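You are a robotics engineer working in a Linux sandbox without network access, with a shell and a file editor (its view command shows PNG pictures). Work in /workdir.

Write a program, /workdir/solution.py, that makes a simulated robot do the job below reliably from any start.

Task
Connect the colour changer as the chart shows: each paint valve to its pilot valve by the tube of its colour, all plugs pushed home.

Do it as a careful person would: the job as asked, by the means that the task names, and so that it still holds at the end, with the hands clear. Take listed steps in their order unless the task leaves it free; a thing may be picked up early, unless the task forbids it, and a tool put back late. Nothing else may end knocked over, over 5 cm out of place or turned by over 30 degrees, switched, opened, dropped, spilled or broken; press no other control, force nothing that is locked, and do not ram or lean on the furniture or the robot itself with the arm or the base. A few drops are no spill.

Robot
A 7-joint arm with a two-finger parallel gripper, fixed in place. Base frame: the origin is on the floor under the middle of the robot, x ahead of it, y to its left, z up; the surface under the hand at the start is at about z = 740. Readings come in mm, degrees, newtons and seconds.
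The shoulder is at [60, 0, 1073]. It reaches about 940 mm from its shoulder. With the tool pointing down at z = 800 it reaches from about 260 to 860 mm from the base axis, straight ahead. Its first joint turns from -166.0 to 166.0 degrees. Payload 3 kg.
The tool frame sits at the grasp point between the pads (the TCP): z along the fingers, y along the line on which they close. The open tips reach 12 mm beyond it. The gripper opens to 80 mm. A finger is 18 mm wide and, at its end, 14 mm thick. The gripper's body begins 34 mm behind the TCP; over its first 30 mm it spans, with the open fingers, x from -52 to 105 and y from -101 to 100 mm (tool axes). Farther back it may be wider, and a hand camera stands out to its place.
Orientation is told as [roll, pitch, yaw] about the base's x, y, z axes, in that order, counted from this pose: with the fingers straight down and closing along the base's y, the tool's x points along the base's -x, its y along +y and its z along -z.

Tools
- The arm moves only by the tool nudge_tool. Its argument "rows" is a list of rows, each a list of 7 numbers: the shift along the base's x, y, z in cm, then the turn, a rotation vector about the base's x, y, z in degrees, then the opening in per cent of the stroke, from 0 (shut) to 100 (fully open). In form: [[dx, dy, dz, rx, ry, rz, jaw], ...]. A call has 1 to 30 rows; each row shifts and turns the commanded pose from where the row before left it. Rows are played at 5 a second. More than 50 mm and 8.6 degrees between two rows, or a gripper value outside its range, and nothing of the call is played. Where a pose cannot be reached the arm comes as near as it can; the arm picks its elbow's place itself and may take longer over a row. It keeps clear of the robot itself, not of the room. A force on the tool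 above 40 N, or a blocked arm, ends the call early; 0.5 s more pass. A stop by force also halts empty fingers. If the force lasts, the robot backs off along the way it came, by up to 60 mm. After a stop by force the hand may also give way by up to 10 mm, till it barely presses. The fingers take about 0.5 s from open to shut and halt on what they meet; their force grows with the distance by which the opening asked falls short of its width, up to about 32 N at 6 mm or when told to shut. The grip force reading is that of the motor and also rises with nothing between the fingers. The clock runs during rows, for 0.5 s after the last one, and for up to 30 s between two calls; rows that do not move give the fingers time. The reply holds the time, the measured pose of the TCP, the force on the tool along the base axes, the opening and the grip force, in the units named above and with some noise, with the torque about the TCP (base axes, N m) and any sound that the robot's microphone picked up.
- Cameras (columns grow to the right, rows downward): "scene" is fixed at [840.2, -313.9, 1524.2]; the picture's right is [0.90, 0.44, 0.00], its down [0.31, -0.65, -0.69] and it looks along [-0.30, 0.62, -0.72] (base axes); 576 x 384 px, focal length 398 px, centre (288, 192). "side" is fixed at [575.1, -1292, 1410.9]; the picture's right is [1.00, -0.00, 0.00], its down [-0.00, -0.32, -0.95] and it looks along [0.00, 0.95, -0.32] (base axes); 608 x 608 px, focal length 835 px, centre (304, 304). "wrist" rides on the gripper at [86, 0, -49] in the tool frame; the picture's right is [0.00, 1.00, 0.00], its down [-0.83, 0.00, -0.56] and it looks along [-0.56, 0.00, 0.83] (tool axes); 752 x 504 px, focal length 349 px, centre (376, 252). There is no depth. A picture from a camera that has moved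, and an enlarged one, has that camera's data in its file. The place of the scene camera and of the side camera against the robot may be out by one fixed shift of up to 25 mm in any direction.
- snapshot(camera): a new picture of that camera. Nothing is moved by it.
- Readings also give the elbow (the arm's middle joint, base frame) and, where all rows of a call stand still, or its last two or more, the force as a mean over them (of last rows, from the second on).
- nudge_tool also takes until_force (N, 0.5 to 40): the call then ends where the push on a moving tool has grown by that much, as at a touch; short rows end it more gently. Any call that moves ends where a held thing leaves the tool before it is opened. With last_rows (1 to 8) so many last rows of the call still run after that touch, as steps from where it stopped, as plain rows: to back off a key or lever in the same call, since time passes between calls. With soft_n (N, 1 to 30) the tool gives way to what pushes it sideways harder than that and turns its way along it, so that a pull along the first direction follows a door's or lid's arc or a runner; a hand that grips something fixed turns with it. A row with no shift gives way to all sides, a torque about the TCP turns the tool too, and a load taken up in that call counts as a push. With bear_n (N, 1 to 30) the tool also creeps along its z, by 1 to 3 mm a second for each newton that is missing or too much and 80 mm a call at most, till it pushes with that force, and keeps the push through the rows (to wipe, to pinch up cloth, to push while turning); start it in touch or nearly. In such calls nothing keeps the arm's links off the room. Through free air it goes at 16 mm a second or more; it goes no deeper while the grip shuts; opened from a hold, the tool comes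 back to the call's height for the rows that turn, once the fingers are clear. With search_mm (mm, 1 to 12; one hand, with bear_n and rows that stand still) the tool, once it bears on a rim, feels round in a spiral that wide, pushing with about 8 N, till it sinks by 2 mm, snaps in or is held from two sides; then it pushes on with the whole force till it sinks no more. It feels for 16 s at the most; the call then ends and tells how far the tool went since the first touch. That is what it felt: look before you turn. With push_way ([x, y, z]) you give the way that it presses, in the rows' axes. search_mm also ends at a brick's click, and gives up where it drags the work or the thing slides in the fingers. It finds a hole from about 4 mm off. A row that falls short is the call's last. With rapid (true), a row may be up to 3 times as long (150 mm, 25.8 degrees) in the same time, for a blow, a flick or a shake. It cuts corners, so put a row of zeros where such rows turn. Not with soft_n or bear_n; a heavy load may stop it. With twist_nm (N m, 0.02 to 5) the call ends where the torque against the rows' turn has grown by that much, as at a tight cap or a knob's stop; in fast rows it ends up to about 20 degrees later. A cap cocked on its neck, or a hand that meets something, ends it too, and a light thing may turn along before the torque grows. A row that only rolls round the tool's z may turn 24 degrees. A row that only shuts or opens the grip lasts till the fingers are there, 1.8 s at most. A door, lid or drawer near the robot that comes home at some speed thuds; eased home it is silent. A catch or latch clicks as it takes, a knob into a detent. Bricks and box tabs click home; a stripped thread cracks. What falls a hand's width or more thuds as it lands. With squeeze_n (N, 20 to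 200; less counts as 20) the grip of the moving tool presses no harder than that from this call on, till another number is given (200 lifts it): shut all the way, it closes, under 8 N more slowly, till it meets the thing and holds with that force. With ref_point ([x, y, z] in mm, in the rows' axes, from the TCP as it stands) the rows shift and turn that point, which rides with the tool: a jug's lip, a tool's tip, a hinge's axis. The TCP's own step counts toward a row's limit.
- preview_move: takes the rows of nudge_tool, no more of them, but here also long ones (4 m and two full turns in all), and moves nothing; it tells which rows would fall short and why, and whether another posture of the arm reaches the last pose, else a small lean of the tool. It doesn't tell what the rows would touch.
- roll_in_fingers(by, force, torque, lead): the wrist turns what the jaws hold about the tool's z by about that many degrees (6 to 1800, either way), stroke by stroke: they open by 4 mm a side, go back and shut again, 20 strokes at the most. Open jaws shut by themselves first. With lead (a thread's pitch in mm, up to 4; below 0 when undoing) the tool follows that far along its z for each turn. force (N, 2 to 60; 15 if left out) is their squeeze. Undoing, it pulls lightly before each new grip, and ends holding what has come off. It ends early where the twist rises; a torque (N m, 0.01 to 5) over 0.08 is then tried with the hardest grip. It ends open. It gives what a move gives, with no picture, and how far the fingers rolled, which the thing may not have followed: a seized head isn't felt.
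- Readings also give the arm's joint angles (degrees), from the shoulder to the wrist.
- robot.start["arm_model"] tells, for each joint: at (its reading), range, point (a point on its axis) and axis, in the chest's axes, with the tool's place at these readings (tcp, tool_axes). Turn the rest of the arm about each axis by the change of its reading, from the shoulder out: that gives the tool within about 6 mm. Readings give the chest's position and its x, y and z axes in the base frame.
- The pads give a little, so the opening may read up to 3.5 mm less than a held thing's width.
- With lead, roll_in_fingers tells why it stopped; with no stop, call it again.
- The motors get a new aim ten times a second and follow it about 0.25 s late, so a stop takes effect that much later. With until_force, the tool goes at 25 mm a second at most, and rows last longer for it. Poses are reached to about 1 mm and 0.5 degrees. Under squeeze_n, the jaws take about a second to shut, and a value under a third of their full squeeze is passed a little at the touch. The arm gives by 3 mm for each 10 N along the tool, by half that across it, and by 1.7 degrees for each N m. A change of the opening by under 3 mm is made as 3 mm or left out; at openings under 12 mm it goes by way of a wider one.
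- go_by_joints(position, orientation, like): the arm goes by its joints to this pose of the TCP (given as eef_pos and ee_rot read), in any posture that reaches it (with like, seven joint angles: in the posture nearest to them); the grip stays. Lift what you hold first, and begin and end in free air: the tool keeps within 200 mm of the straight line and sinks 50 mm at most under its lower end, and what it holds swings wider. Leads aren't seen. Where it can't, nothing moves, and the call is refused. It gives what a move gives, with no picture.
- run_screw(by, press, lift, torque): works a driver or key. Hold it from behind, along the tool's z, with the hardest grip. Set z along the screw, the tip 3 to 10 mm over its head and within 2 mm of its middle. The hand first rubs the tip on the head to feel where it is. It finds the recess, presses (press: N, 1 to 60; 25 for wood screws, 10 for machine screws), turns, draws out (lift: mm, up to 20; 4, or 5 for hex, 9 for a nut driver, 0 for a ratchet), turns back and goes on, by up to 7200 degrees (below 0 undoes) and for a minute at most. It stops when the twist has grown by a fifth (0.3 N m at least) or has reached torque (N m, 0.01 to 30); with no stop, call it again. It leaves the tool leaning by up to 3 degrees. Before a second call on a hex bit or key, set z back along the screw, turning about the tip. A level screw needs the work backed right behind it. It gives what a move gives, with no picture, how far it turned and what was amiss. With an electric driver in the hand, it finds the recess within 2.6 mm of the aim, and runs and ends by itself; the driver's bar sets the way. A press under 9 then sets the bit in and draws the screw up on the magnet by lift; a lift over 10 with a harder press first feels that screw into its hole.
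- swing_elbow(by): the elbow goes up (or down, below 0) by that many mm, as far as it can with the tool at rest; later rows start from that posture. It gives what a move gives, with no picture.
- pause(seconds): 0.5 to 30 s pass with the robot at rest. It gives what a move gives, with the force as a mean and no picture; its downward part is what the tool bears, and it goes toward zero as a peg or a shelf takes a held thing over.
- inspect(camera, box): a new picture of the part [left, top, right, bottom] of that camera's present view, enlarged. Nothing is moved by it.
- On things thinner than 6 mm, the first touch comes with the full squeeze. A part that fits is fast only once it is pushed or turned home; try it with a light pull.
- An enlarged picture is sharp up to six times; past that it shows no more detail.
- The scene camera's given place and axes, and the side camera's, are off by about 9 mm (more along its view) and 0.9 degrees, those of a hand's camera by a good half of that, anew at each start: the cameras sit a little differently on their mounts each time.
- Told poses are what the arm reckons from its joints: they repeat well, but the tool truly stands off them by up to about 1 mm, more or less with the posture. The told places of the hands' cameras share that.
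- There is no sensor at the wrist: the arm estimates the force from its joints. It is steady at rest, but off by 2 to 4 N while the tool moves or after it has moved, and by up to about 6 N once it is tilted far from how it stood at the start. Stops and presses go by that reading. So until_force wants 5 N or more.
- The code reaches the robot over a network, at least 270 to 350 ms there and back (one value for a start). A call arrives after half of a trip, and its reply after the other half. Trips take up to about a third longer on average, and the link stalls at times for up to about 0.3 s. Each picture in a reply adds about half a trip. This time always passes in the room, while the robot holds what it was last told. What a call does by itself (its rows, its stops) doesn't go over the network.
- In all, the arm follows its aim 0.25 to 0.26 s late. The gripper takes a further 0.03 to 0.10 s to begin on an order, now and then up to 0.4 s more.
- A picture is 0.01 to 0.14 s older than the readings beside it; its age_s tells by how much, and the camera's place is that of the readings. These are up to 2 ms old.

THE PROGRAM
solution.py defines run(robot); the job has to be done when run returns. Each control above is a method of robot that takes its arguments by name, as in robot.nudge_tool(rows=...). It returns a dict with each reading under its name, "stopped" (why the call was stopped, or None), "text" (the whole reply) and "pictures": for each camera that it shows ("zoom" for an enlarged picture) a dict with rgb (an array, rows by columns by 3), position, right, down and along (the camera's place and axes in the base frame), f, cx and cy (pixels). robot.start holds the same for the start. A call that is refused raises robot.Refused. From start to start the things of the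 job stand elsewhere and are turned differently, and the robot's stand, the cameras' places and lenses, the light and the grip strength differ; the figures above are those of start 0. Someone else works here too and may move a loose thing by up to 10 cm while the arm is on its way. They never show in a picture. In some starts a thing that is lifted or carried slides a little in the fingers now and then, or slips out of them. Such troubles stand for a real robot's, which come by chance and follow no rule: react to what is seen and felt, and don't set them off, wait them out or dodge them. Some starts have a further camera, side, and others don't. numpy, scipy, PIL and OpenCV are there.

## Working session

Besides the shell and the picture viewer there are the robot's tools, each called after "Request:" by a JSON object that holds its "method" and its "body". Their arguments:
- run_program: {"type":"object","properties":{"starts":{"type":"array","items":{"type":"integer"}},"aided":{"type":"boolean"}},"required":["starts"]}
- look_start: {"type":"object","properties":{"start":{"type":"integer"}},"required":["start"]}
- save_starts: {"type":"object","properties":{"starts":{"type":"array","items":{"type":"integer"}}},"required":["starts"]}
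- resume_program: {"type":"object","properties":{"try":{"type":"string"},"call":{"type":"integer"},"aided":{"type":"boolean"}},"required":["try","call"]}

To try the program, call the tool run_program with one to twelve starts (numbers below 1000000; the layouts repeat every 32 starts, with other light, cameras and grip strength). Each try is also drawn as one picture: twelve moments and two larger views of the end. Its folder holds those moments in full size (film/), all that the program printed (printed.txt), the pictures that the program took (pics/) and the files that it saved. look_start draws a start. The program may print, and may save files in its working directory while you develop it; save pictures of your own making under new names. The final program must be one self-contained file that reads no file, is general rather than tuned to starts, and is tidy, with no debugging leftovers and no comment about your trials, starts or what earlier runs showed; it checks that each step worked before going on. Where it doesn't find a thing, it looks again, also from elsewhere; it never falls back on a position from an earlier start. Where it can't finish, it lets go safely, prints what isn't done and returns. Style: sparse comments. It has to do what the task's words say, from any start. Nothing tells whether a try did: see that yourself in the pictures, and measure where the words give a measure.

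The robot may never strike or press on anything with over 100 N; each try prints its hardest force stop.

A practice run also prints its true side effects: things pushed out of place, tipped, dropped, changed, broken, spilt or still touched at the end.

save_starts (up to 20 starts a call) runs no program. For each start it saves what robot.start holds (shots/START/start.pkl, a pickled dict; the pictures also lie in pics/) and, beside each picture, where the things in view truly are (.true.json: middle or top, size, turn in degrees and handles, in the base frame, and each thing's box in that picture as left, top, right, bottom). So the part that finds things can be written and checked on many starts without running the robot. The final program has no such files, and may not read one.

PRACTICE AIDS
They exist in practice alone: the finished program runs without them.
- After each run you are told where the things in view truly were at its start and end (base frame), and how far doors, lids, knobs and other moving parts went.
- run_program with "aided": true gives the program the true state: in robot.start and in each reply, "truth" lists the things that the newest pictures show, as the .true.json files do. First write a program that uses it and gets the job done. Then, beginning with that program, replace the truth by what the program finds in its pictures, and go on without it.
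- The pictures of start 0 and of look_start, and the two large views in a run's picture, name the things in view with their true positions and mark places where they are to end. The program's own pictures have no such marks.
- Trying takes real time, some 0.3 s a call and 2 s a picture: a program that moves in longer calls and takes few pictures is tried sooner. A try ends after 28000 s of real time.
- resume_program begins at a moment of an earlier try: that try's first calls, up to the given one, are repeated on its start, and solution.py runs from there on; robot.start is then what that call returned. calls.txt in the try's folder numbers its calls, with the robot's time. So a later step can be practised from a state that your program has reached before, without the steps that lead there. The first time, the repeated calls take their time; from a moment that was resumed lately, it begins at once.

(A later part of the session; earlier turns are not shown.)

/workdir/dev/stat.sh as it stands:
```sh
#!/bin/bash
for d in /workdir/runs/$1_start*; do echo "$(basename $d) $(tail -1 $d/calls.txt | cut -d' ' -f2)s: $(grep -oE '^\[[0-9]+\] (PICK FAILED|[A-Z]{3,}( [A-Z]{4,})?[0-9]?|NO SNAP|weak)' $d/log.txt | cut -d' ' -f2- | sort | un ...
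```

Request:
{"method": "run_program", "body": {"starts": [16008,17197,18382,19568,20755,21942,23127,24312,25498]}}

```text
start 16008: the program ran to its end; ended at 1891 s after 1065 calls; force stops 1, the hardest at 40 N; side effects: none; picture: runs/013_start16008/film.png
truly, at the start (base frame, mm): red tube middle [280.0, 606.0, 743.0]; red plug middle [302.0, 717.0, 746.0], turned -24.0 degrees; red plug middle [346.0, 698.0, 746.0], turned -24.0 degrees; orange tube middle [266.0, 448.0, 743.0]; orange plug middle [330.0, 541.0, 746.0], turned -47.0 degrees; orange plug middle [363.0, 507.0, 746.0], turned -47.0 degrees; yellow tube middle [348.0, 318.0, 743.0]; yellow plug middle [402.0, 417.0, 746.0], turned -40.0 degrees; yellow plug middle [438.0, 386.0, 746.0], turned -40.0 degrees; green tube middle [390.0, 250.0, 743.0]; green plug middle [465.0, 335.0, 746.0], turned -54.0 degrees; green plug middle [493.0, 296.0, 746.0], turned -54.0 degrees; blue tube middle [480.0, 245.0, 743.0]; blue plug middle [555.0, 333.0, 746.0], turned -58.0 degrees; blue plug middle [580.0, 292.0, 746.0], turned -58.0 degrees; purple tube middle [598.0, 126.0, 744.0]
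truly, at the end (base frame, mm): red tube middle [382.0, 430.0, 759.0]; red plug middle [408.0, 553.0, 780.0], turned -45.0 degrees; red plug middle [502.0, 458.0, 780.0], turned -45.0 degrees; orange tube middle [415.0, 393.0, 761.0]; orange plug middle [456.0, 504.0, 780.0], turned -45.0 degrees; orange plug middle [526.0, 434.0, 780.0], turned -45.0 degrees; yellow tube middle [403.0, 429.0, 760.0]; yellow plug middle [384.0, 577.0, 780.0], turned -45.0 degrees; yellow plug middle [550.0, 410.0, 780.0], turned -45.0 degrees; green tube middle [433.0, 389.0, 762.0]; green plug middle [432.0, 529.0, 780.0], turned -45.0 degrees; green plug middle [574.0, 386.0, 780.0], turned -45.0 degrees; blue tube middle [618.0, 215.0, 762.0]; blue plug middle [599.0, 362.0, 780.0], turned -45.0 degrees; blue plug middle [765.0, 196.0, 780.0], turned -45.0 degrees; purple tube middle [612.0, 206.0, 757.0]
All eight tubes are connected as the chart shows.

start 17197: the program ran to its end; ended at 1680 s after 951 calls; force stops 0; side effects: none; picture: runs/013_start17197/film.png
truly, at the start (base frame, mm): red tube middle [85.0, 465.0, 744.0]; red plug middle [152.0, 551.0, 748.0], turned 147.0 degrees; red plug middle [177.0, 518.0, 746.0], turned 114.0 degrees; orange tube middle [153.0, 366.0, 743.0]; orange plug middle [215.0, 458.0, 746.0], turned -50.0 degrees; orange plug middle [250.0, 426.0, 746.0], turned -46.0 degrees; yellow tube middle [283.0, 399.0, 743.0]; yellow plug middle [345.0, 493.0, 746.0], turned -46.0 degrees; yellow plug middle [379.0, 459.0, 746.0], turned -46.0 degrees; green tube middle [344.0, 266.0, 743.0]; green plug middle [387.0, 371.0, 746.0], turned -35.0 degrees; green plug middle [427.0, 344.0, 746.0], turned -34.0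 degrees; blue tube middle [474.0, 194.0, 743.0]; blue plug middle [498.0, 305.0, 746.0], turned -25.0 degrees; blue plug middle [542.0, 285.0, 746.0], turned -25.0 degrees; purple tube middle [498.0, 98.0, 743.0]
truly, at the end (base frame, mm): red tube middle [333.0, 458.0, 776.0]; red plug middle [431.0, 459.0, 780.0], turned 135.0 degrees; red plug middle [337.0, 553.0, 780.0], turned 135.0 degrees; orange tube middle [345.0, 393.0, 760.0]; orange plug middle [385.0, 505.0, 779.0], turned -45.0 degrees; orange plug middle [455.0, 435.0, 780.0], turned -45.0 degrees; yellow tube middle [332.0, 430.0, 760.0]; yellow plug middle [313.0, 577.0, 779.0], turned -45.0 degrees; yellow plug middle [480.0, 411.0, 780.0], turned -45.0 degrees; green tube middle [363.0, 388.0, 760.0]; green plug middle [361.0, 529.0, 780.0], turned -45.0 degrees; green plug middle [503.0, 387.0, 779.0], turned -45.0 degrees; blue tube middle [589.0, 229.0, 770.0]; blue plug middle [528.0, 362.0, 780.0], turned -45.0 degrees; blue plug middle [694.0, 196.0, 780.0], turned -45.0 degrees; purple tube middle [525.0, 216.0, 758.0]
All eight tubes are connected as the chart shows.

start 18382: the program ran to its end; ended at 1688 s after 983 calls; force stops 0; side effects: none; picture: runs/013_start18382/film.png
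truly, at the start (base frame, mm): red tube middle [110.0, 504.0, 743.0]; red plug middle [193.0, 580.0, 746.0], turned -60.0 degrees; red plug middle [217.0, 539.0, 746.0], turned -60.0 degrees; orange tube middle [244.0, 475.0, 743.0]; orange plug middle [289.0, 578.0, 746.0], turned -36.0 degrees; orange plug middle [328.0, 550.0, 746.0], turned -36.0 degrees; yellow tube middle [274.0, 385.0, 743.0]; yellow plug middle [334.0, 482.0, 746.0], turned -44.0 degrees; yellow plug middle [368.0, 448.0, 746.0], turned -44.0 degrees; green tube middle [397.0, 365.0, 743.0]; green plug middle [455.0, 462.0, 746.0], turned -43.0 degrees; green plug middle [490.0, 429.0, 746.0], turned -43.0 degrees; blue tube middle [473.0, 247.0, 743.0]; blue plug middle [533.0, 343.0, 746.0], turned -45.0 degrees; blue plug middle [568.0, 309.0, 746.0], turned -45.0 degrees; purple tube middle [405.0, 157.0, 743.0]
truly, at the end (base frame, mm): red tube middle [345.0, 466.0, 762.0]; red plug middle [373.0, 588.0, 780.0], turned -45.0 degrees; red plug middle [467.0, 494.0, 780.0], turned -45.0 degrees; orange tube middle [378.0, 431.0, 759.0]; orange plug middle [421.0, 540.0, 780.0], turned -45.0 degrees; orange plug middle [491.0, 470.0, 780.0], turned -45.0 degrees; yellow tube middle [365.0, 465.0, 764.0]; yellow plug middle [349.0, 612.0, 780.0], turned -45.0 degrees; yellow plug middle [515.0, 446.0, 779.0], turned -45.0 degrees; green tube middle [399.0, 423.0, 760.0]; green plug middle [397.0, 564.0, 780.0], turned -45.0 degrees; green plug middle [539.0, 422.0, 780.0], turned -45.0 degrees; blue tube middle [581.0, 251.0, 760.0]; blue plug middle [563.0, 398.0, 780.0], turned -45.0 degrees; blue plug middle [729.0, 232.0, 780.0], turned -45.0 degrees; purple tube middle [556.0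, 258.0, 759.0]
All eight tubes are connected as the chart shows.

start 19568: the program ran to its end; ended at 1672 s after 987 calls; force stops 1, the hardest at 40 N; side effects: none; picture: runs/013_start19568/film.png
truly, at the start (base frame, mm): red tube middle [188.0, 506.0, 744.0]; red plug middle [271.0, 584.0, 746.0], turned -59.0 degrees; red plug middle [295.0, 542.0, 746.0], turned -59.0 degrees; orange tube middle [265.0, 515.0, 743.0]; orange plug middle [360.0, 575.0, 746.0], turned -70.0 degrees; orange plug middle [377.0, 530.0, 746.0], turned -70.0 degrees; yellow tube middle [323.0, 385.0, 744.0]; yellow plug middle [401.0, 471.0, 746.0], turned -51.0 degrees; yellow plug middle [428.0, 425.0, 747.0], turned -56.0 degrees; green tube middle [422.0, 382.0, 743.0]; green plug middle [500.0, 464.0, 746.0], turned -55.0 degrees; green plug middle [527.0, 424.0, 746.0], turned -56.0 degrees; blue tube middle [527.0, 183.0, 743.0]; blue plug middle [562.0, 291.0, 746.0], turned -30.0 degrees; blue plug middle [603.0, 267.0, 746.0], turned -30.0 degrees; purple tube middle [648.0, 177.0, 745.0]
truly, at the end (base frame, mm): red tube middle [417.0, 465.0, 763.0]; red plug middle [444.0, 588.0, 780.0], turned -45.0 degrees; red plug middle [538.0, 494.0, 780.0], turned -45.0 degrees; orange tube middle [451.0, 429.0, 759.0]; orange plug middle [492.0, 540.0, 779.0], turned -45.0 degrees; orange plug middle [562.0, 470.0, 780.0], turned -45.0 degrees; yellow tube middle [438.0, 463.0, 765.0]; yellow plug middle [420.0, 612.0, 780.0], turned -45.0 degrees; yellow plug middle [586.0, 446.0, 780.0], turned -45.0 degrees; green tube middle [470.0, 423.0, 760.0]; green plug middle [468.0, 564.0, 780.0], turned -45.0 degrees; green plug middle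 [610.0, 422.0, 780.0], turned -45.0 degrees; blue tube middle [652.0, 250.0, 762.0]; blue plug middle [634.0, 398.0, 780.0], turned -45.0 degrees; blue plug middle [800.0, 232.0, 780.0], turned -45.0 degrees; purple tube middle [632.0, 252.0, 757.0]
All eight tubes are connected as the chart shows.

start 20755: the program ran to its end; ended at 1872 s after 1047 calls; force stops 1, the hardest at 40 N; side effects: none; picture: runs/013_start20755/film.png
truly, at the start (base frame, mm): red tube middle [319.0, 557.0, 745.0]; red plug middle [357.0, 662.0, 746.0], turned -29.0 degrees; red plug middle [399.0, 639.0, 746.0], turned -29.0 degrees; orange tube middle [296.0, 468.0, 743.0]; orange plug middle [366.0, 557.0, 746.0], turned -51.0 degrees; orange plug middle [397.0, 520.0, 746.0], turned -51.0 degrees; yellow tube middle [350.0, 230.0, 743.0]; yellow plug middle [407.0, 328.0, 746.0], turned -42.0 degrees; yellow plug middle [443.0, 296.0, 746.0], turned -42.0 degrees; green tube middle [446.0, 273.0, 743.0]; green plug middle [514.0, 366.0, 746.0], turned -78.0 degrees; green plug middle [524.0, 319.0, 746.0], turned -78.0 degrees; blue tube middle [555.0, 198.0, 743.0]; blue plug middle [599.0, 303.0, 746.0], turned -35.0 degrees; blue plug middle [638.0, 275.0, 746.0], turned -35.0 degrees; purple tube middle [589.0, 81.0, 743.0]
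truly, at the end (base frame, mm): red tube middle [414.0, 398.0, 762.0]; red plug middle [444.0, 517.0, 780.0], turned -45.0 degrees; red plug middle [538.0, 423.0, 780.0], turned -45.0 degrees; orange tube middle [450.0, 359.0, 759.0]; orange plug middle [492.0, 469.0, 780.0], turned -45.0 degrees; orange plug middle [562.0, 399.0, 780.0], turned -45.0 degrees; yellow tube middle [437.0, 393.0, 764.0]; yellow plug middle [420.0, 541.0, 780.0], turned -45.0 degrees; yellow plug middle [586.0, 375.0, 780.0], turned -45.0 degrees; green tube middle [484.0, 349.0, 760.0]; green plug middle [468.0, 493.0, 779.0], turned -45.0 degrees; green plug middle [610.0, 351.0, 780.0], turned -45.0 degrees; blue tube middle [651.0, 179.0, 763.0]; blue plug middle [634.0, 327.0, 780.0], turned -45.0 degrees; blue plug middle [800.0, 161.0, 780.0], turned -45.0 degrees; purple tube middle [633.0, 180.0, 757.0]
All eight tubes are connected as the chart shows.

start 21942: the program ran to its end; ended at 1793 s after 989 calls; force stops 0; side effects: none; picture: runs/013_start21942/film.png
truly, at the start (base frame, mm): red tube middle [183.0, 403.0, 743.0]; red plug middle [198.0, 513.0, 746.0], turned -26.0 degrees; red plug middle [244.0, 499.0, 746.0], turned -17.0 degrees; orange tube middle [195.0, 369.0, 744.0]; orange plug middle [279.0, 444.0, 747.0], turned -60.0 degrees; orange plug middle [303.0, 402.0, 746.0], turned -60.0 degrees; yellow tube middle [364.0, 135.0, 743.0]; yellow plug middle [392.0, 245.0, 746.0], turned -27.0 degrees; yellow plug middle [435.0, 224.0, 746.0], turned -27.0 degrees; green tube middle [329.0, 284.0, 743.0]; green plug middle [408.0, 365.0, 746.0], turned -57.0 degrees; green plug middle [435.0, 325.0, 746.0], turned -57.0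 degrees; blue tube middle [510.0, 173.0, 743.0]; blue plug middle [539.0, 283.0, 746.0], turned -27.0 degrees; blue plug middle [581.0, 260.0, 746.0], turned -27.0 degrees; purple tube middle [486.0, 68.0, 744.0]
truly, at the end (base frame, mm): red tube middle [345.0, 394.0, 762.0]; red plug middle [373.0, 517.0, 780.0], turned -45.0 degrees; red plug middle [467.0, 423.0, 779.0], turned -45.0 degrees; orange tube middle [380.0, 359.0, 759.0]; orange plug middle [421.0, 469.0, 780.0], turned -45.0 degrees; orange plug middle [491.0, 399.0, 780.0], turned -45.0 degrees; yellow tube middle [366.0, 394.0, 765.0]; yellow plug middle [349.0, 541.0, 780.0], turned -45.0 degrees; yellow plug middle [515.0, 375.0, 780.0], turned -45.0 degrees; green tube middle [398.0, 354.0, 759.0]; green plug middle [397.0, 493.0, 780.0], turned -45.0 degrees; green plug middle [539.0, 351.0, 780.0], turned -45.0 degrees; blue tube middle [581.0, 179.0, 765.0]; blue plug middle [563.0, 327.0, 780.0], turned -45.0 degrees; blue plug middle [729.0, 161.0, 780.0], turned -45.0 degrees; purple tube middle [561.0, 180.0, 759.0]
All eight tubes are connected as the chart shows.

start 23127: the program ran to its end; ended at 2784 s after 1583 calls; force stops 5, the hardest at 44 N; side effects: none; picture: runs/013_start23127/film.png
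truly, at the start (base frame, mm): red tube middle [298.0, 703.0, 743.0]; red plug middle [324.0, 813.0, 746.0], turned -26.0 degrees; red plug middle [368.0, 792.0, 746.0], turned -26.0 degrees; orange tube middle [289.0, 483.0, 743.0]; orange plug middle [338.0, 586.0, 746.0], turned -38.0 degrees; orange plug middle [376.0, 556.0, 746.0], turned -38.0 degrees; yellow tube middle [382.0, 445.0, 744.0]; yellow plug middle [451.0, 544.0, 746.0], turned -44.0 degrees; yellow plug middle [469.0, 501.0, 746.0], turned -40.0 degrees; green tube middle [418.0, 393.0, 744.0]; green plug middle [493.0, 464.0, 746.0], turned -63.0 degrees; green plug middle [530.0, 438.0, 746.0], turned -59.0 degrees; blue tube middle [565.0, 261.0, 743.0]; blue plug middle [569.0, 375.0, 746.0], turned -14.0 degrees; blue plug middle [615.0, 363.0, 746.0], turned -14.0 degrees; purple tube middle [665.0, 233.0, 744.0]
truly, at the end (base frame, mm): red tube middle [454.0, 537.0, 766.0]; red plug middle [444.0, 659.0, 780.0], turned -45.0 degrees; red plug middle [538.0, 565.0, 780.0], turned -46.0 degrees; orange tube middle [471.0, 548.0, 758.0]; orange plug middle [492.0, 610.0, 779.0], turned -45.0 degrees; orange plug middle [562.0, 540.0, 779.0], turned -46.0 degrees; yellow tube middle [476.0, 561.0, 768.0]; yellow plug middle [420.0, 682.0, 780.0], turned 140.0 degrees; yellow plug middle [586.0, 517.0, 780.0], turned -50.0 degrees; green tube middle [503.0, 541.0, 773.0]; green plug middle [468.0, 635.0, 780.0], turned -44.0 degrees; green plug middle [610.0, 492.0, 780.0], turned -45.0 degrees; blue tube middle [652.0, 321.0, 761.0]; blue plug middle [634.0, 468.0, 779.0], turned -45.0 degrees; blue plug middle [800.0, 302.0, 780.0], turned -45.0 degrees; purple tube middle [632.0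, 324.0, 758.0]
All eight tubes are connected as the chart shows.

start 24312: the program ran to its end; ended at 3112 s after 1799 calls; force stops 0; side effects: none; picture: runs/013_start24312/film.png
truly, at the start (base frame, mm): red tube middle [269.0, 490.0, 743.0]; red plug middle [296.0, 600.0, 746.0], turned -26.0 degrees; red plug middle [339.0, 579.0, 746.0], turned -26.0 degrees; orange tube middle [288.0, 302.0, 742.0]; orange plug middle [372.0, 377.0, 746.0], turned -60.0 degrees; orange plug middle [396.0, 336.0, 746.0], turned -60.0 degrees; yellow tube middle [445.0, 329.0, 744.0]; yellow plug middle [489.0, 428.0, 746.0], turned -37.0 degrees; yellow plug middle [512.0, 421.0, 747.0], turned -25.0 degrees; green tube middle [484.0, 308.0, 744.0]; green plug middle [585.0, 375.0, 746.0], turned -63.0 degrees; green plug middle [587.0, 328.0, 746.0], turned -64.0 degrees; blue tube middle [568.0, 190.0, 743.0]; blue plug middle [624.0, 289.0, 746.0], turned -42.0 degrees; blue plug middle [660.0, 257.0, 746.0], turned -42.0 degrees; purple tube middle [567.0, 91.0, 744.0]
truly, at the end (base frame, mm): red tube middle [452.0, 430.0, 761.0]; red plug middle [479.0, 553.0, 780.0], turned -45.0 degrees; red plug middle [573.0, 459.0, 780.0], turned -45.0 degrees; orange tube middle [486.0, 394.0, 761.0]; orange plug middle [527.0, 505.0, 780.0], turned -45.0 degrees; orange plug middle [597.0, 435.0, 780.0], turned -45.0 degrees; yellow tube middle [521.0, 325.0, 759.0]; yellow plug middle [621.0, 410.0, 779.0], turned 134.0 degrees; yellow plug middle [527.0, 310.0, 747.0], turned -102.0 degrees; green tube middle [508.0, 384.0, 761.0]; green plug middle [502.0, 527.0, 780.0], turned -44.0 degrees; green plug middle [645.0, 386.0, 780.0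], turned -46.0 degrees; blue tube middle [691.0, 212.0, 765.0]; blue plug middle [669.0, 362.0, 780.0], turned -45.0 degrees; blue plug middle [835.0, 196.0, 780.0], turned -45.0 degrees; purple tube middle [665.0, 217.0, 761.0]
Not done: yellow (no further plug could be brought home).

start 25498: the program ran to its end; ended at 1612 s after 952 calls; force stops 1, the hardest at 40 N; side effects: none; picture: runs/013_start25498/film.png
truly, at the start (base frame, mm): red tube middle [124.0, 430.0, 743.0]; red plug middle [215.0, 496.0, 746.0], turned -66.0 degrees; red plug middle [235.0, 453.0, 746.0], turned -66.0 degrees; orange tube middle [247.0, 332.0, 745.0]; orange plug middle [298.0, 433.0, 746.0], turned -39.0 degrees; orange plug middle [337.0, 401.0, 747.0], turned -39.0 degrees; yellow tube middle [291.0, 385.0, 743.0]; yellow plug middle [389.0, 442.0, 746.0], turned -72.0 degrees; yellow plug middle [404.0, 396.0, 746.0], turned -72.0 degrees; green tube middle [354.0, 317.0, 743.0]; green plug middle [454.0, 370.0, 746.0], turned -74.0 degrees; green plug middle [467.0, 324.0, 746.0], turned -74.0 degrees; blue tube middle [507.0, 156.0, 745.0]; blue plug middle [519.0, 268.0, 746.0], turned -15.0 degrees; blue plug middle [563.0, 255.0, 746.0], turned -17.0 degrees; purple tube middle [514.0, 132.0, 745.0]
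truly, at the end (base frame, mm): red tube middle [429.0, 453.0, 761.0]; red plug middle [408.0, 553.0, 780.0], turned -45.0 degrees; red plug middle [502.0, 459.0, 780.0], turned 132.0 degrees; orange tube middle [416.0, 393.0, 760.0]; orange plug middle [456.0, 505.0, 780.0], turned -45.0 degrees; orange plug middle [526.0, 435.0, 779.0], turned -45.0 degrees; yellow tube middle [402.0, 430.0, 760.0]; yellow plug middle [384.0, 577.0, 779.0], turned -46.0 degrees; yellow plug middle [550.0, 411.0, 779.0], turned -45.0 degrees; green tube middle [433.0, 389.0, 759.0]; green plug middle [432.0, 529.0, 779.0], turned -45.0 degrees; green plug middle [574.0, 387.0, 780.0], turned -45.0 degrees; blue tube middle [617.0, 214.0, 764.0]; blue plug middle [598.0, 362.0, 780.0], turned -45.0 degrees; blue plug middle [765.0, 196.0, 780.0], turned -45.0 degrees; purple tube middle [594.0, 218.0, 759.0]
All eight tubes are connected as the chart shows.
```

```bash
cd /workdir && dev/stat.sh 013; grep -vE "push|entry|plan|down|shut|hover|press " runs/013_start24312/log.txt | sed -E 's/ +/ /g' | cut -c1-170
```

```text
013_start16008 1891.1s:  DRAG=5 PICK=16 SURVEY2=3 UNWIND=8
013_start17197 1680.0s:  DRAG=3 PICK=16 UNWIND=15
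013_start18382 1687.6s:  DRAG=4 PICK=16 UNWIND=9
013_start19568 1672.1s:  DRAG=5 PICK=16 PICK FAILED=1 UNWIND=6
013_start20755 1872.0s:  DRAG=3 PICK=17 PICK FAILED=1 SURVEY2=4 UNWIND=8
013_start21942 1793.0s:  DRAG=4 PICK=16 ROCK=1 UNWIND=14
013_start23127 2783.5s:  DRAG=14 ENTER FAILED=1 MISS=9 PICK=17 SURVEY2=12 UNWIND=2
013_start24312 3111.9s:  DRAG=40 PICK=15 PICK FAILED=24 ROCK=1 SNAG=3 UNWIND=6
013_start25498 1611.3s:  DRAG=3 PICK=16 ROCK=1 UNWIND=12
[2] cal 15 [661.6 382.8 736.3 45.2] [ 0. 1.6 -1.6 -0.1 0.2 0.2] 0.04
[4] cal 10 [662. 382.9 737.6 45.2] [-0.1 2. -2.1 -0.2 0.2 0.3] 0.04
[6] cal 10 [662.7 382. 739.6 45.1] [-1.1 4.4 -3.7 -0. 0.2 0.3] 0.13
[9] cal 5 [663.1 381.5 738.8 45.1] [-1.8 3.6 -3.2 -0.1 0.2 0.3] 0.19
[11] cal 9 [663.3 381.5 739.1 45. ] [-1.6 4.3 -3.3 0. 0.1 0.3] 0.2
[14] cal 8 [663.5 381.1 739.5 45. ] [-2. 4.7 -3.7 0. 0.1 0.4] 0.21
[16] cal 13 [663.7 381.2 739.7 45. ] [-2. 5.1 -3.6 0.1 0.1 0.3] 0.21
[23] chart 8 [2 4 1 3 7 5 8 6] [97.8 95.1 98.4 96. 98. 98.1 93.5 96.6] [0. 0.1 0.1 0.1 0.1 0.2 0. 0.4]
[39] survey 16 seated 0 latched 0
[39] DRAG brown [ 3.6 -328.1 6.1 -15.1 -2.5] to [-235.7 -260.3 -19.1] [ -75.7 -305.3 13. ] -19.12 0.0 True cost 3.59 0.01
[47] shifted [-235.5 -260.6 29.8] [ 0.8 -0.8 0.5] 2.6
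[68] survey 16 seated 0 latched 0
[68] DRAG purple [-170.9 -175.1 6.7 -8. -0.7] to [-209.5 -176.6 -48. ] [-169.5 -176.6 15.7] -47.97 25.0 False cost 5.67 1.6
[75] shifted [-209. -176. 30.4] [1.5 0.1 0.9] 11.4
[96] survey 16 seated 0 latched 0
[96] DRAG yellow [-93.6 156.8 7.1 7.5 0.1] to [-255.1 106.4 6.5] [-135.1 151.4 13. ] 6.47 0.0 True cost 4.25 0.03
[104] shifted [-254.8 106.6 31. ] [ 0.3 0.1 -0.2] 2.1
[125] survey 16 seated 0 latched 0
[125] PICK blue [-94.2 -85. 6.4 2.2 0.8] to -252.0 [-99.7 -85.2 15.7] 2.18 25.0 False cost 0.01 0.01
[135] held ring 0.54 [ 0. -0. 0.1] front 1.12 [13. -0.1 0.8] rear 0.34 [-13. 0.3 0.7]
[163] survey 16 seated 1 latched 1
[163] PICK blue [-96.9 -40.3 6.8 35.6 0.3] to -17.0 [-101.3 -43.5 15.7] 35.58 25.0 False cost 0.08 0.08
[173] held ring 0.51 [ 0. -0.3 -0.2] front 1.11 [13. -0.1 -0.3] rear 0.21 [-13. -0. -0.5]
[200] survey 16 seated 2 latched 2
[200] PICK white [ -76.6 -124.2 6.7 16.6 0.4] to -85.0 [ -81.9 -125.7 15.7] 16.64 25.0 False cost 0.02 0.02
[210] held ring 0.57 [ 0. -0.2 -0.4] front 1.12 [13. -0.2 -0.6] rear 0.12 [-13. -0.4 -0.6]
[224] UNWIND [ 38.4 54.6 -46.6 67.7 17.2 71.4 -46.6] [ 76.8 -29. -56.6 131.7 -43.1 79.3 -7.5] [-350.7 -129.9 340.2]
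[240] survey 16 seated 3 latched 3
[240] DRAG purple [-172.6 -125.2 6.8 -30.8 0.4] to [-248.9 -59.4 -29.8] [-208.9 -104.4 13. ] -29.75 0.0 True cost 5.16 0.15
[248] shifted [-248.6 -59.4 36.5] [-0.8 -1.2 0.3] 2.3
[269] survey 16 seated 3 latched 3
[269] PICK white [ -46. -171.2 6.5 -16.2 -0.3] to -286.0 [ -51.3 -169.7 15.7] -16.16 25.0 False cost 0.02 0.02
[279] held ring 0.55 [0. 0. 0.] front 1.13 [13. -0.1 -0.5] rear 0.18 [-13. 0.1 -0.8]
[305] survey 16 seated 4 latched 4
[305] DRAG purple [-144.5 -169. 6.9 -2.3 0.6] to [-106.5 -167.7 0.7] [-186.5 -167.7 13. ] 0.7 0.0 True cost 5.68 0.01
[313] shifted [-106.8 -167.5 41.9] [-0.8 0.3 -0.4] 2.1
[334] survey 16 seated 4 latched 4
[334] PICK green [-72.8 55.1 7. -11.1 0.5] to 218.0 [-78.2 56.2 15.7] -11.09 25.0 False cost 0.01 0.01
[344] held ring 0.53 [ 0. -0.1 -0.3] front 1.13 [13. -0.2 0.2] rear 0.32 [-13. 0.3 0.3]
[370] survey 16 seated 5 latched 5
[370] DRAG yellow [-210.8 149.4 6.9 39.3 0. ] to [-162.9 302.6 -4.2] [-242.9 122.6 13. ] 40.28 0.0 True cost 6.22 0.07
[378] shifted [-162.9 302.4 33.6] [-1.3 -1.6 -0.2] 2.1
[399] survey 16 seated 5 latched 5
[399] PICK green [-59.3 9.8 6.5 -47.1 0.3] to 17.0 [-63.5 13.3 15.7] -27.11 25.0 False cost 0.56 0.56
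[409] held ring 0.52 [ 0. -0.1 -0.2] front 0.97 [13. 0.1 1.8] rear 0.36 [-13. -0.2 -0.7]
[415] ROCK
[438] survey 16 seated 6 latched 6
[438] DRAG yellow [-154.8 166.5 7. 81.9 -1.1] to [-195.9 33.2 40. ] [-155.9 168.2 15.7] 121.87 25.0 False cost 5.51 2.04
[445] shifted [-195.7 33.6 39. ] [ 0.4 1.6 -0.1] 11.7
[451] UNWIND [-28.2 18.5 54.3 143.7 28.2 14.9 -88.6] [-31.1 -34.3 47.5 142. 54.6 66.2 -97.5] [-264. 35.2 339.6]
[469] survey 16 seated 6 latched 6
[469] DRAG orange [-224.5 166.7 7.1 -8.7 -0.6] to [-234.4 295.9 -29.8] [-274.4 205.9 13. ] -29.76 0.0 True cost 5.27 0.12
[477] shifted [-235. 295.8 30.2] [-0.5 0.2 0.8] 2.3
[498] survey 16 seated 6 latched 6
[498] DRAG yellow [-141.9 229.7 7.4 87.6 -0.6] to [-101.9 94.7 -0. ] [-141.9 229.7 13.4] 87.64 0.0 False cost 3.86 0.4
[505] shifted [-101.8 94.5 50.8] [-0.1 0.5 -0.3] 11.7
[526] survey 16 seated 6 latched 6
[526] PICK purple [-166.7 -53.4 7. 51.9 1.4] to -51.0 [-170.1 -57.8 15.7] 51.91 25.0 False cost 0.21 0.21
[536] held ring 0.52 [ 0. -0.1 -0.1] front 1.07 [13. 0.1 0.7] rear 0.29 [-13. -0.1 0.6]
[562] survey 16 seated 7 latched 7
[562] PICK purple [ -69. -166.6 7.4 -15.3 -2.1] to -184.0 [ -74.3 -165.2 15.7] -15.31 25.0 False cost 0.11 0.11
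[572] held ring 0.51 [ 0. -0.2 -0.3] front 1.12 [13. -0.4 -0.3] rear 0.38 [-13. -0.3 0.8]
[599] survey 16 seated 8 latched 8
[599] PICK yellow [-88.2 96.1 7.2 21.9 -1.3] to 51.0 [-93.3 94. 15.7] 21.89 25.0 False cost 0.07 0.07
[609] held ring 0.51 [ 0. -0. -0.1] front 1.12 [13. -0. 0.5] rear 0.08 [-13. -1.1 0.8]
[635] survey 16 seated 9 latched 9
[635] DRAG yellow [-156.6 39.6 9. 129.4 15.3] to [-182.4 144.4 -0. ] [-182.4 99.4 13. ] -0.01 0.0 True cost 4.57 0.34
[643] shifted [-182. 143.8 30.6] [ 0.4 -0.7 -0.7] 2.6
[664] survey 16 seated 9 latched 9
[664] DRAG yellow [-157.1 59. 11.4 123.2 20.3] to [-251. 110.1 -57. ] [-131. 110.1 17.6] -57.0 0.0 True cost 4.58 0.22
[672] SNAG [-162. 111.1 33.6] [4.4 1.6 0.7]
[673] shifted [-134.4 109.1 31.8] [-1.6 -0.7 -1. ] 2.6
[694] survey 16 seated 9 latched 9
[694] DRAG yellow [-152.6 51.2 10. 134.9 16.3] to [-222. 72.1 -50. ] [-142. 117.1 18.9] -50.0 0.0 True cost 4.59 0.26
[702] SNAG [-163.3 103.4 36. ] [5.2 1.5 0.5]
[703] shifted [-144.1 116.5 34.7] [-1. -1.3 -1.4] 2.1
[709] UNWIND [ 89.5 27.6 -48.4 126.1 32.9 39.7 22.9] [ 96.9 -28.4 -51.1 135.1 -24. 65.9 64.3] [-249.6 122.4 338.9]
[727] survey 16 seated 9 latched 9
[727] DRAG yellow [-151.2 49.5 9.7 140.8 16.6] to [-223.6 116.7 -28. ] [-143.6 116.7 19. ] -28.0 0.0 True cost 5.34 1.06
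[735] SNAG [-165.7 116.5 37.4] [ 4.2 -0.9 0.7]
[736] shifted [-145.5 116.5 35.2] [-1.4 -0.4 -0.5] 2.1
[757] survey 16 seated 9 latched 9
[757] DRAG yellow [-140.3 48.8 9.8 155.8 17.5] to [-214.3 57.8 -48.2] [-134.3 102.8 19. ] -48.23 0.0 True cost 5.15 0.98
[765] shifted [-214.6 58.2 38.6] [ 0.9 1.6 -1.2] 1.8
[786] survey 16 seated 9 latched 9
[786] DRAG yellow [-175.1 53.6 6.9 -149.9 -0. ] to [-215.1 53.6 170. ] [-175.1 53.6 13. ] 30.12 0.0 False cost 4.91 1.53
[794] PICK FAILED
[810] survey 16 seated 9 latched 9
[810] DRAG yellow [-155.4 51.1 6.8 -133.5 0.8] to [-155.4 6.1 20. ] [-155.4 51.1 13. ] -113.5 0.0 False cost 4.79 1.43
[818] PICK FAILED
[834] survey 16 seated 9 latched 9
[834] DRAG yellow [-143.7 59.5 29. -178.6 -0.5] to [-181.8 15.3 170. ] [-141.8 60.3 35. ] 21.43 25.0 False cost 7.21 3.76
[844] PICK FAILED
[860] survey 16 seated 9 latched 9
[860] DRAG yellow [-149.2 46.9 7.6 -135.2 1.7] to [-149.2 1.9 170. ] [-149.2 46.9 13.6] 44.76 0.0 False cost 5.83 2.5
[867] shifted [-146.8 3. 31. ] [ 6. 2.9 -1.2] 12.0
[873] UNWIND [ -16.8 31.1 46.8 120.5 -33.8 42.6 -163.4] [ -22.8 -25.8 47.6 135.1 20.8 64.6 -202.7] [-262.8 34.9 339.4]
[891] survey 16 seated 9 latched 9
[891] DRAG yellow [-151.5 19.1 6.6 -57. 0.4] to [-151.5 -25.9 -77. ] [-151.5 19.1 13. ] -77.03 0.0 False cost 2.65 0.47
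[899] PICK FAILED
[915] survey 16 seated 9 latched 9
[915] PICK orange [-223.3 165.2 6.7 -44.3 0.8] to 85.0 [-227.2 169.1 15.7] -44.32 25.0 False cost 0.16 0.16
[925] held ring 0.5 [ 0. -0. -0.1] front 1.11 [13. -0.1 -0.9] rear 0.08 [-13. 0.3 -1.3]
[951] survey 16 seated 10 latched 10
[951] PICK orange [-158.3 260.4 7.3 72.4 -1.7] to 184.0 [-160. 255.2 15.7] 72.36 25.0 False cost 0.39 0.39
[961] held ring 0.55 [ 0. -0.1 0. ] front 1.13 [13. 0.1 0.3] rear 0.12 [-13. -0. -0.2]
[988] survey 16 seated 11 latched 11
[988] PICK red [-92.7 369.2 6.7 18.6 0.8] to 119.0 [-97.9 367.5 15.7] 18.6 25.0 False cost 0.03 0.03
[998] held ring 0.52 [ 0. -0. -0.2] front 1.12 [13. 0.1 -0.8] rear 0.23 [-13. -0.3 -1. ]
[1024] survey 16 seated 12 latched 12
[1024] PICK red [-120.3 357.9 7. 74. -0.2] to 252.0 [-121.8 352.6 15.7] 73.95 25.0 False cost 0.35 0.35
[1034] held ring 0.54 [ 0. -0. -0.3] front 1.11 [13. 0.1 -1. ] rear 0.13 [-13. 0.1 -1.2]
[1055] UNWIND [ 63.6 33.9 -46. 101.3 20.1 67.2 -34.6] [ 80.8 -17.6 -51.9 126.7 -17.2 77.1 -7.6] [-280.3 -11.2 340.1]
[1063] survey 16 seated 13 latched 13
[1063] DRAG yellow [-145.6 26.2 7.3 -45.2 -3.3] to [-185.6 26.2 -85.2] [-145.6 26.2 13.3] -85.19 0.0 False cost 6.52 4.36
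[1071] PICK FAILED
[1087] survey 16 seated 13 latched 13
[1087] PICK brown [-155.3 -285.9 6.2 -18.1 1.9] to -119.0 [-160.5 -284.2 15.7] -18.07 25.0 False cost 0.1 0.1
[1097] held ring 0.52 [ 0. 0.1 -0.1] front 0.56 [13. 0.1 -0. ] rear 0.49 [-13. 0.1 0. ]
[1124] survey 16 seated 14 latched 14
[1124] PICK brown [-146.6 -320.9 6.5 -73.6 -1.5] to -218.0 [-148.1 -315.6 15.7] -73.58 25.0 False cost 0.4 0.4
[1134] held ring 0.54 [0. 0. 0.1] front 1.11 [13. -0.1 -0.4] rear 0.54 [-13. -0.1 -0.5]
[1160] survey 16 seated 15 latched 15
[1176] survey 16 seated 15 latched 15
[1192] survey 16 seated 15 latched 15
[1192] DRAG yellow [-143.6 30.8 7. -37.5 -0.8] to [-139.8 -13.3 55. ] [-179.8 31.7 23.8] 55.0 0.0 True cost 7.94 0.28
[1203] PICK FAILED
[1219] survey 16 seated 15 latched 15
[1219] DRAG yellow [-142.6 32.6 7.3 -32.1 -0.5] to [-132.5 11.1 126.5] [-172.5 11.1 13. ] 126.48 0.0 True cost 5.19 0.81
[1228] PICK FAILED
[1229] UNWIND [ -23.7 29.4 52.5 126.4 -36.3 41. -117.4] [ -89.9 30.8 125.4 134.5 -26.9 67.2 -120.7] [-262.9 35.8 339.5]
[1247] survey 16 seated 15 latched 15
[1247] DRAG yellow [-142.7 33.7 8.2 -31.1 -4.2] to [-162.8 -94.4 -81. ] [-162.8 40.6 65.3] -81.0 0.0 True cost 6.43 0.29
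[1258] PICK FAILED
[1274] survey 16 seated 15 latched 15
[1290] survey 16 seated 15 latched 15
[1290] DRAG yellow [-142.8 33.7 7.9 -31. -4.4] to [-155.4 -43.9 16. ] [-155.4 1.1 13. ] 16.0 0.0 True cost 11.49 1.59
[1299] PICK FAILED
[1315] survey 16 seated 15 latched 15
[1315] DRAG yellow [-142.5 33.4 8.1 -30.9 -5.8] to [-222.5 33.4 -30.9] [-142.5 33.4 14.1] -30.94 0.0 False cost 11.98 8.86
[1323] PICK FAILED
[1339] survey 16 seated 15 latched 15
[1339] DRAG yellow [-144.5 30.2 8.1 -42.6 -4.8] to [-224.5 -104.8 -20. ] [-144.5 30.2 14.1] -62.57 0.0 False cost 9.26 6.61
[1347] PICK FAILED
[1363] survey 16 seated 15 latched 15
[1363] DRAG yellow [-144. 29.4 8.2 -46.6 -6.2] to [-176.6 52.9 118.5] [-176.6 7.9 13. ] 118.5 0.0 True cost 5.67 1.27
[1372] PICK FAILED
[1388] survey 16 seated 15 latched 15
[1388] DRAG yellow [-144.4 30.6 8.2 -43.3 -6.5] to [-144.4 -14.4 -63.3] [-144.4 30.6 14.2] -63.26 0.0 False cost 10.2 8.02
[1396] PICK FAILED
[1412] survey 16 seated 15 latched 15
[1428] survey 16 seated 15 latched 15
[1428] DRAG yellow [-144.9 29.8 8.1 -45.7 -5.5] to [-261.4 18.6 111. ] [-181.4 18.6 25.8] 111.0 25.0 True cost 6.98 3.83
[1439] PICK FAILED
[1455] survey 16 seated 15 latched 15
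[1455] DRAG yellow [-145.8 32.7 8.1 -40.6 -5.1] to [-142.5 72.6 73. ] [-182.5 27.6 16.7] 73.0 0.0 True cost 8.32 1.98
[1463] shifted [-143.1 72.5 43.4] [-2.1 -0.9 -0.8] 2.9
[1484] survey 16 seated 15 latched 15
[1484] DRAG yellow [-149.5 52.5 7.2 -62.1 -1.9] to [-246.8 -14.4 -16. ] [-166.8 75.6 15.7] -43.14 25.0 True cost 12.91 9.75
[1493] PICK FAILED
[1509] survey 16 seated 15 latched 15
[1509] DRAG yellow [-149.6 48.4 8.4 -66.1 -8.4] to [-189.6 3.4 -106.1] [-149.6 48.4 14.4] -106.13 0.0 False cost 9.33 7.09
[1517] PICK FAILED
[1533] survey 16 seated 15 latched 15
[1533] DRAG yellow [-147.4 50.2 8.7 -59.2 -8.5] to [-246.9 -60.9 -24.7] [-166.9 74.1 17.1] -24.68 0.0 True cost 12.11 8.82
[1542] PICK FAILED
[1558] survey 16 seated 15 latched 15
[1558] DRAG yellow [-146.2 50.4 7.8 -56.3 -4.2] to [-226.2 -39.6 -0. ] [-146.2 50.4 13.8] -56.28 0.0 False cost 13.65 11.12
[1566] PICK FAILED
[1582] survey 16 seated 15 latched 15
[1582] DRAG yellow [-150.6 46.3 7.5 -66.5 -3.3] to [-148.3 89.9 77.5] [-188.3 44.9 19.4] 77.51 0.0 True cost 6.61 0.35
[1593] PICK FAILED
[1609] survey 16 seated 15 latched 15
[1609] DRAG yellow [-147.4 51.7 7.5 -51. -3.5] to [-248.8 30.2 -16. ] [-168.8 75.2 15. ] -15.99 0.0 True cost 12.95 9.92
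[1618] PICK FAILED
[1634] survey 16 seated 15 latched 15
[1634] DRAG yellow [-147.4 50.3 7.8 -51.9 -4.1] to [-249.4 27.8 1.6] [-169.4 72.8 14.5] 1.56 0.0 True cost 14.77 11.73
[1643] PICK FAILED
[1659] survey 16 seated 15 latched 15
[1659] DRAG yellow [-146.8 50. 7.9 -51.7 -4.8] to [-254.4 81.1 0.3] [-174.4 81.1 17.7] -63.53 0.0 True cost 12.99 9.03
[1670] PICK FAILED
[1686] survey 16 seated 15 latched 15
[1686] DRAG yellow [-150.2 48.4 7.4 -61.5 -2.3] to [-230.2 -41.6 140. ] [-150.2 48.4 13.4] 78.54 0.0 False cost 12.2 9.66
[1694] PICK FAILED
[1710] survey 16 seated 15 latched 15
[1710] DRAG yellow [-149.4 48.3 7.6 -61.5 -4.3] to [-189.4 3.3 -40. ] [-149.4 48.3 13.6] -101.52 0.0 False cost 13.63 11.28
[1718] PICK FAILED
[1734] survey 16 seated 15 latched 15
[1750] survey 16 seated 15 latched 15
[1766] survey 16 seated 15 latched 15
[1782] survey 16 seated 15 latched 15
[1798] survey 16 seated 15 latched 15
```

View /workdir/runs/013_start24312/film.png

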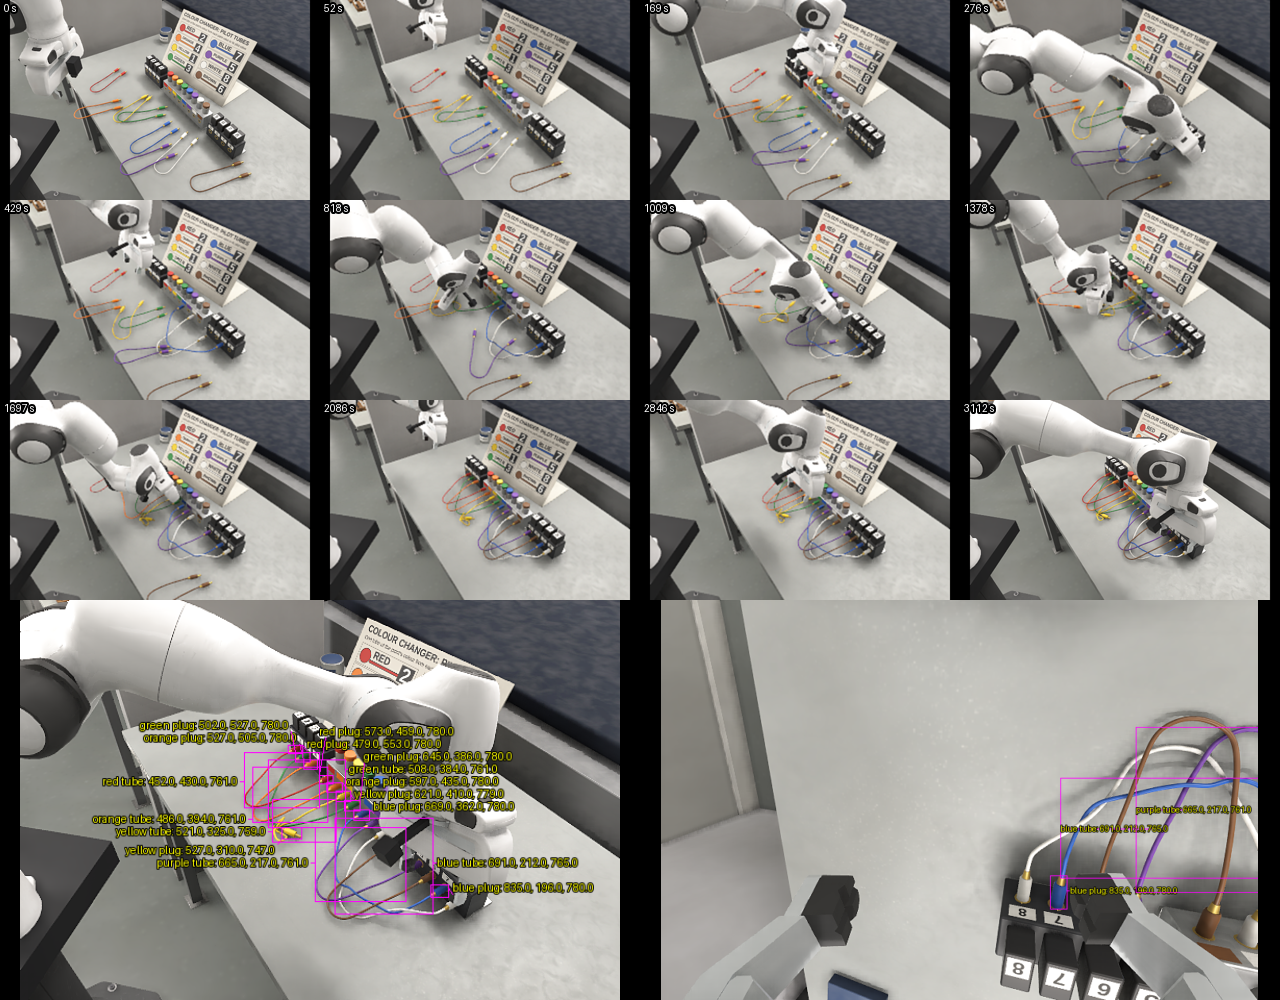

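```bash
cd /workdir/dev && cat seq.py && python3 seq.py 013_start24312 && ls ../runs/013_start24312 | head -5; ls ../runs/013_start24312/pics | wc -l; cat lib.py
```

```text
from lib import *
r=sys.argv[1];a,b=(int(sys.argv[2]),int(sys.argv[3])) if len(sys.argv)>3 else (0,9999)
log=open(rundir(r)+'/log.txt').read().split('\n')
ims=[]
fs=[f for f in sorted(glob.glob(rundir(r)+'/*survey.pkl')) if a<=int(os.path.basename(f)[:4])<=b]
k=0.46 if len(fs)>12 else 0.62 if len(fs)>8 else 0.95
for f in fs:
    n=int(os.path.basename(f)[:4]);im=topview(load_survey(f)[2],k,labels=False)
    t=[l for l in log if l.startswith(f'[{n}] PICK') or l.startswith(f'[{n}] DRAG')]
    cv2.putText(im,(' '.join(t[0].split())[:75] if t else str(n)),(3,im.shape[0]-6),0,0.42,(0,0,0));im[-1]=0;im[:,-1]=0
    ims.append(im)
tile(ims,4 if len(fs)>12 else 3 if len(fs)>8 else 2)
0039_survey.pkl
0068_survey.pkl
0096_survey.pkl
0125_survey.pkl
0163_survey.pkl
1190
import pickle,time,glob,json,sys,os
from PIL import Image
for _f in sorted(glob.glob('/workdir/src/*.py')):
    exec(compile(open(_f).read(),_f,'exec'))
np.set_printoptions(precision=1, suppress=True, linewidth=200)
def LOG(*a): print(*[np.round(x, 2) if isinstance(x, (float, np.floating)) else x for x in a])
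def SAVE(*a): pass
def ticks(im,k,a0,b0,sa,sb,every=10):
    im=np.ascontiguousarray(im.clip(0,255).astype(np.uint8)); e=int(every*k)
    for i in range(0,im.shape[1],e): cv2.putText(im,str(int(a0+sa*i/k)),(i,12),0,0.35,(255,0,255))
    for i in range(0,im.shape[0],e): cv2.putText(im,str(int(b0+sb*i/k)),(2,i+4),0,0.35,(255,0,255))
    im[::e,::5]=(0,255,255); im[::5,::e]=(0,255,255)
    return im
def tile(ims,cols,out='/workdir/pics/a.png'):
    h=max(i.shape[0] for i in ims);w=max(i.shape[1] for i in ims)
    M=np.zeros((h*((len(ims)+cols-1)//cols),w*cols,3),np.uint8)
    for n,i in enumerate(ims):
        if i.ndim==2:i=np.dstack([i]*3)
        M[n//cols*h:n//cols*h+i.shape[0],n%cols*w:n%cols*w+i.shape[1]]=i.clip(0,255)
    Image.fromarray(M).save(out)
def vray(v,uv): return unit(v.axes@np.r_[(np.array(uv)-v.centre)/v.f,1])
def vtri(obs):
    A=np.zeros((3,3));b=np.zeros(3)
    for v,P in obs:
        d=unit(np.array(P)-v.pos) if len(P)==3 else vray(v,P);M=np.eye(3)-np.outer(d,d);A+=M;b+=M@v.pos
    return np.linalg.solve(A,b)
RGB={'red':(255,0,0),'orange':(255,140,0),'yellow':(220,220,0),'green':(0,200,0),'blue':(0,80,255),'purple':(170,0,255),'white':(0,255,255),'brown':(120,60,20)}
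def overlay(v,plugs,k=1.0):
    im=cv2.resize(v.rgb,None,fx=k,fy=k,interpolation=cv2.INTER_CUBIC)
    for p in plugs:
        for q in (v.project(p.tube)+.5)*k-.5 if len(p.tube) else []: cv2.circle(im,(int(q[0]*16),int(q[1]*16)),16,(0,0,0),-1,cv2.LINE_AA,4)
        if v.shows(p.pos):
            pts=plug_outline(v,p.pose)[0]
            for q in (v.project(pts@plug_axes(p.pose).T+p.pos)+.5)*k-.5: cv2.circle(im,(int(q[0]*16),int(q[1]*16)),12 if v.f<500 else 40,(255,0,255),-1,cv2.LINE_AA,4)
    return im
def topview(plugs,k=1.6,y0=480,extra=None,labels=True):
    im=np.full((int(380*k),int(2*y0*k),3),235,np.uint8)
    P=lambda p:(int((y0-p[1])*k),int((50-p[0])*k))
    cv2.rectangle(im,P([50,307]),P([0,-307]),(90,90,90),-1)
    for y in SOCKET_Y: cv2.circle(im,P([3,y]),3,(255,200,0),-1)
    segs=[]
    for p in plugs:
        for a,b in zip(p.tube,p.tube[1:]): segs.append((a[2],a,b,RGB[p.colour],4.4))
        segs+= [(p.pos[2],*p.along(np.array([-22,25.])),(190,160,60),5),(p.pos[2]+.1,*p.along(np.array([-8,8.])),RGB[p.colour],13)]
    for z,a,b,c,w in sorted(segs,key=lambda s:s[0]): cv2.line(im,P(a),P(b),c,int(w*k))
    for p in plugs:
        for q in p.tube[5::7] if labels else []: cv2.putText(im,str(int(round(q[2]))),P(q),0,0.35,(0,0,0))
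    if extra: extra(im,P)
    return im
SOCK={c:(PAINT_Y[i],PILOT_Y[n-1]) for i,(c,n) in enumerate(zip(COLOURS,(2,4,1,3,7,5,8,6)))}
def loadpic(path):
    c=json.load(open(path[:-4]+'.json'))
    for k in ('position','right','down','along'): c[k]=np.array(c[k],float)
    c['rgb']=np.array(Image.open(path).convert('RGB')); return c
def load_survey(f):
    frame,mount,L=pickle.load(open(f,'rb'));plugs=[]
    for c,pose,tube,sock,score in L:
        p=Plug(c,pose);p.tube=tube;p.socket=sock;p.score=score;plugs.append(p)
    for p in plugs: p.mate=next((q for q in plugs if q.colour==p.colour and q is not p),None)
    return frame,mount,plugs
def rundir(r): return glob.glob(f'/workdir/runs/*{r}')[0]
def survey_pics(r,call,n=7):
    fs=sorted(glob.glob(rundir(r)+'/pics/*_wrist.png'),key=lambda f:int(os.path.basename(f).split('_')[0]))
    return [loadpic(f) for f in [f for f in fs if int(os.path.basename(f).split('_')[0])<=call][-n:]]
def TRACE(*a): pass
def fake_arm(r,frame):
    s=int(r.split('start')[1])%32
    class R: start=pickle.load(open(f'/workdir/shots/{s}/start.pkl','rb'))
    a=Arm(R);a.frame=frame;return a
def pic_files(r):
    """call number -> picture file"""
    calls=[int(l.split()[0]) for l in open(rundir(r)+'/calls.txt') if l.split()[-1] in('snapshot','inspect')]
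    fs=sorted([f for f in glob.glob(rundir(r)+'/pics/*.png') if not os.path.basename(f).startswith('000_')],key=lambda f:int(os.path.basename(f).split('_')[0]))
    assert len(fs)==len(calls),(len(fs),len(calls))
    return dict(zip(calls,fs))
def survey_pics(r,call,n=8):
    return [loadpic(f) for c,f in [(c,f) for c,f in pic_files(r).items() if c<=call][-n:]]
import re
def trace_rows(r):
    R={}
    for l in open(rundir(r)+'/trace.txt'):
        g=re.findall(r'\[([^\]]*)\]',l)
        R[int(l.split()[0])]=[np.array(x.split(),float) for x in g[:4]]
    return R
def log_rows(r):
    for l in open(rundir(r)+'/log.txt'):
        m=re.match(r'\[(\d+)\] (.*)',l)
        if m: yield int(m[1]),m[2]
def nums(s): return np.array(re.findall(r'-?\d+\.?\d*',s),float)
```

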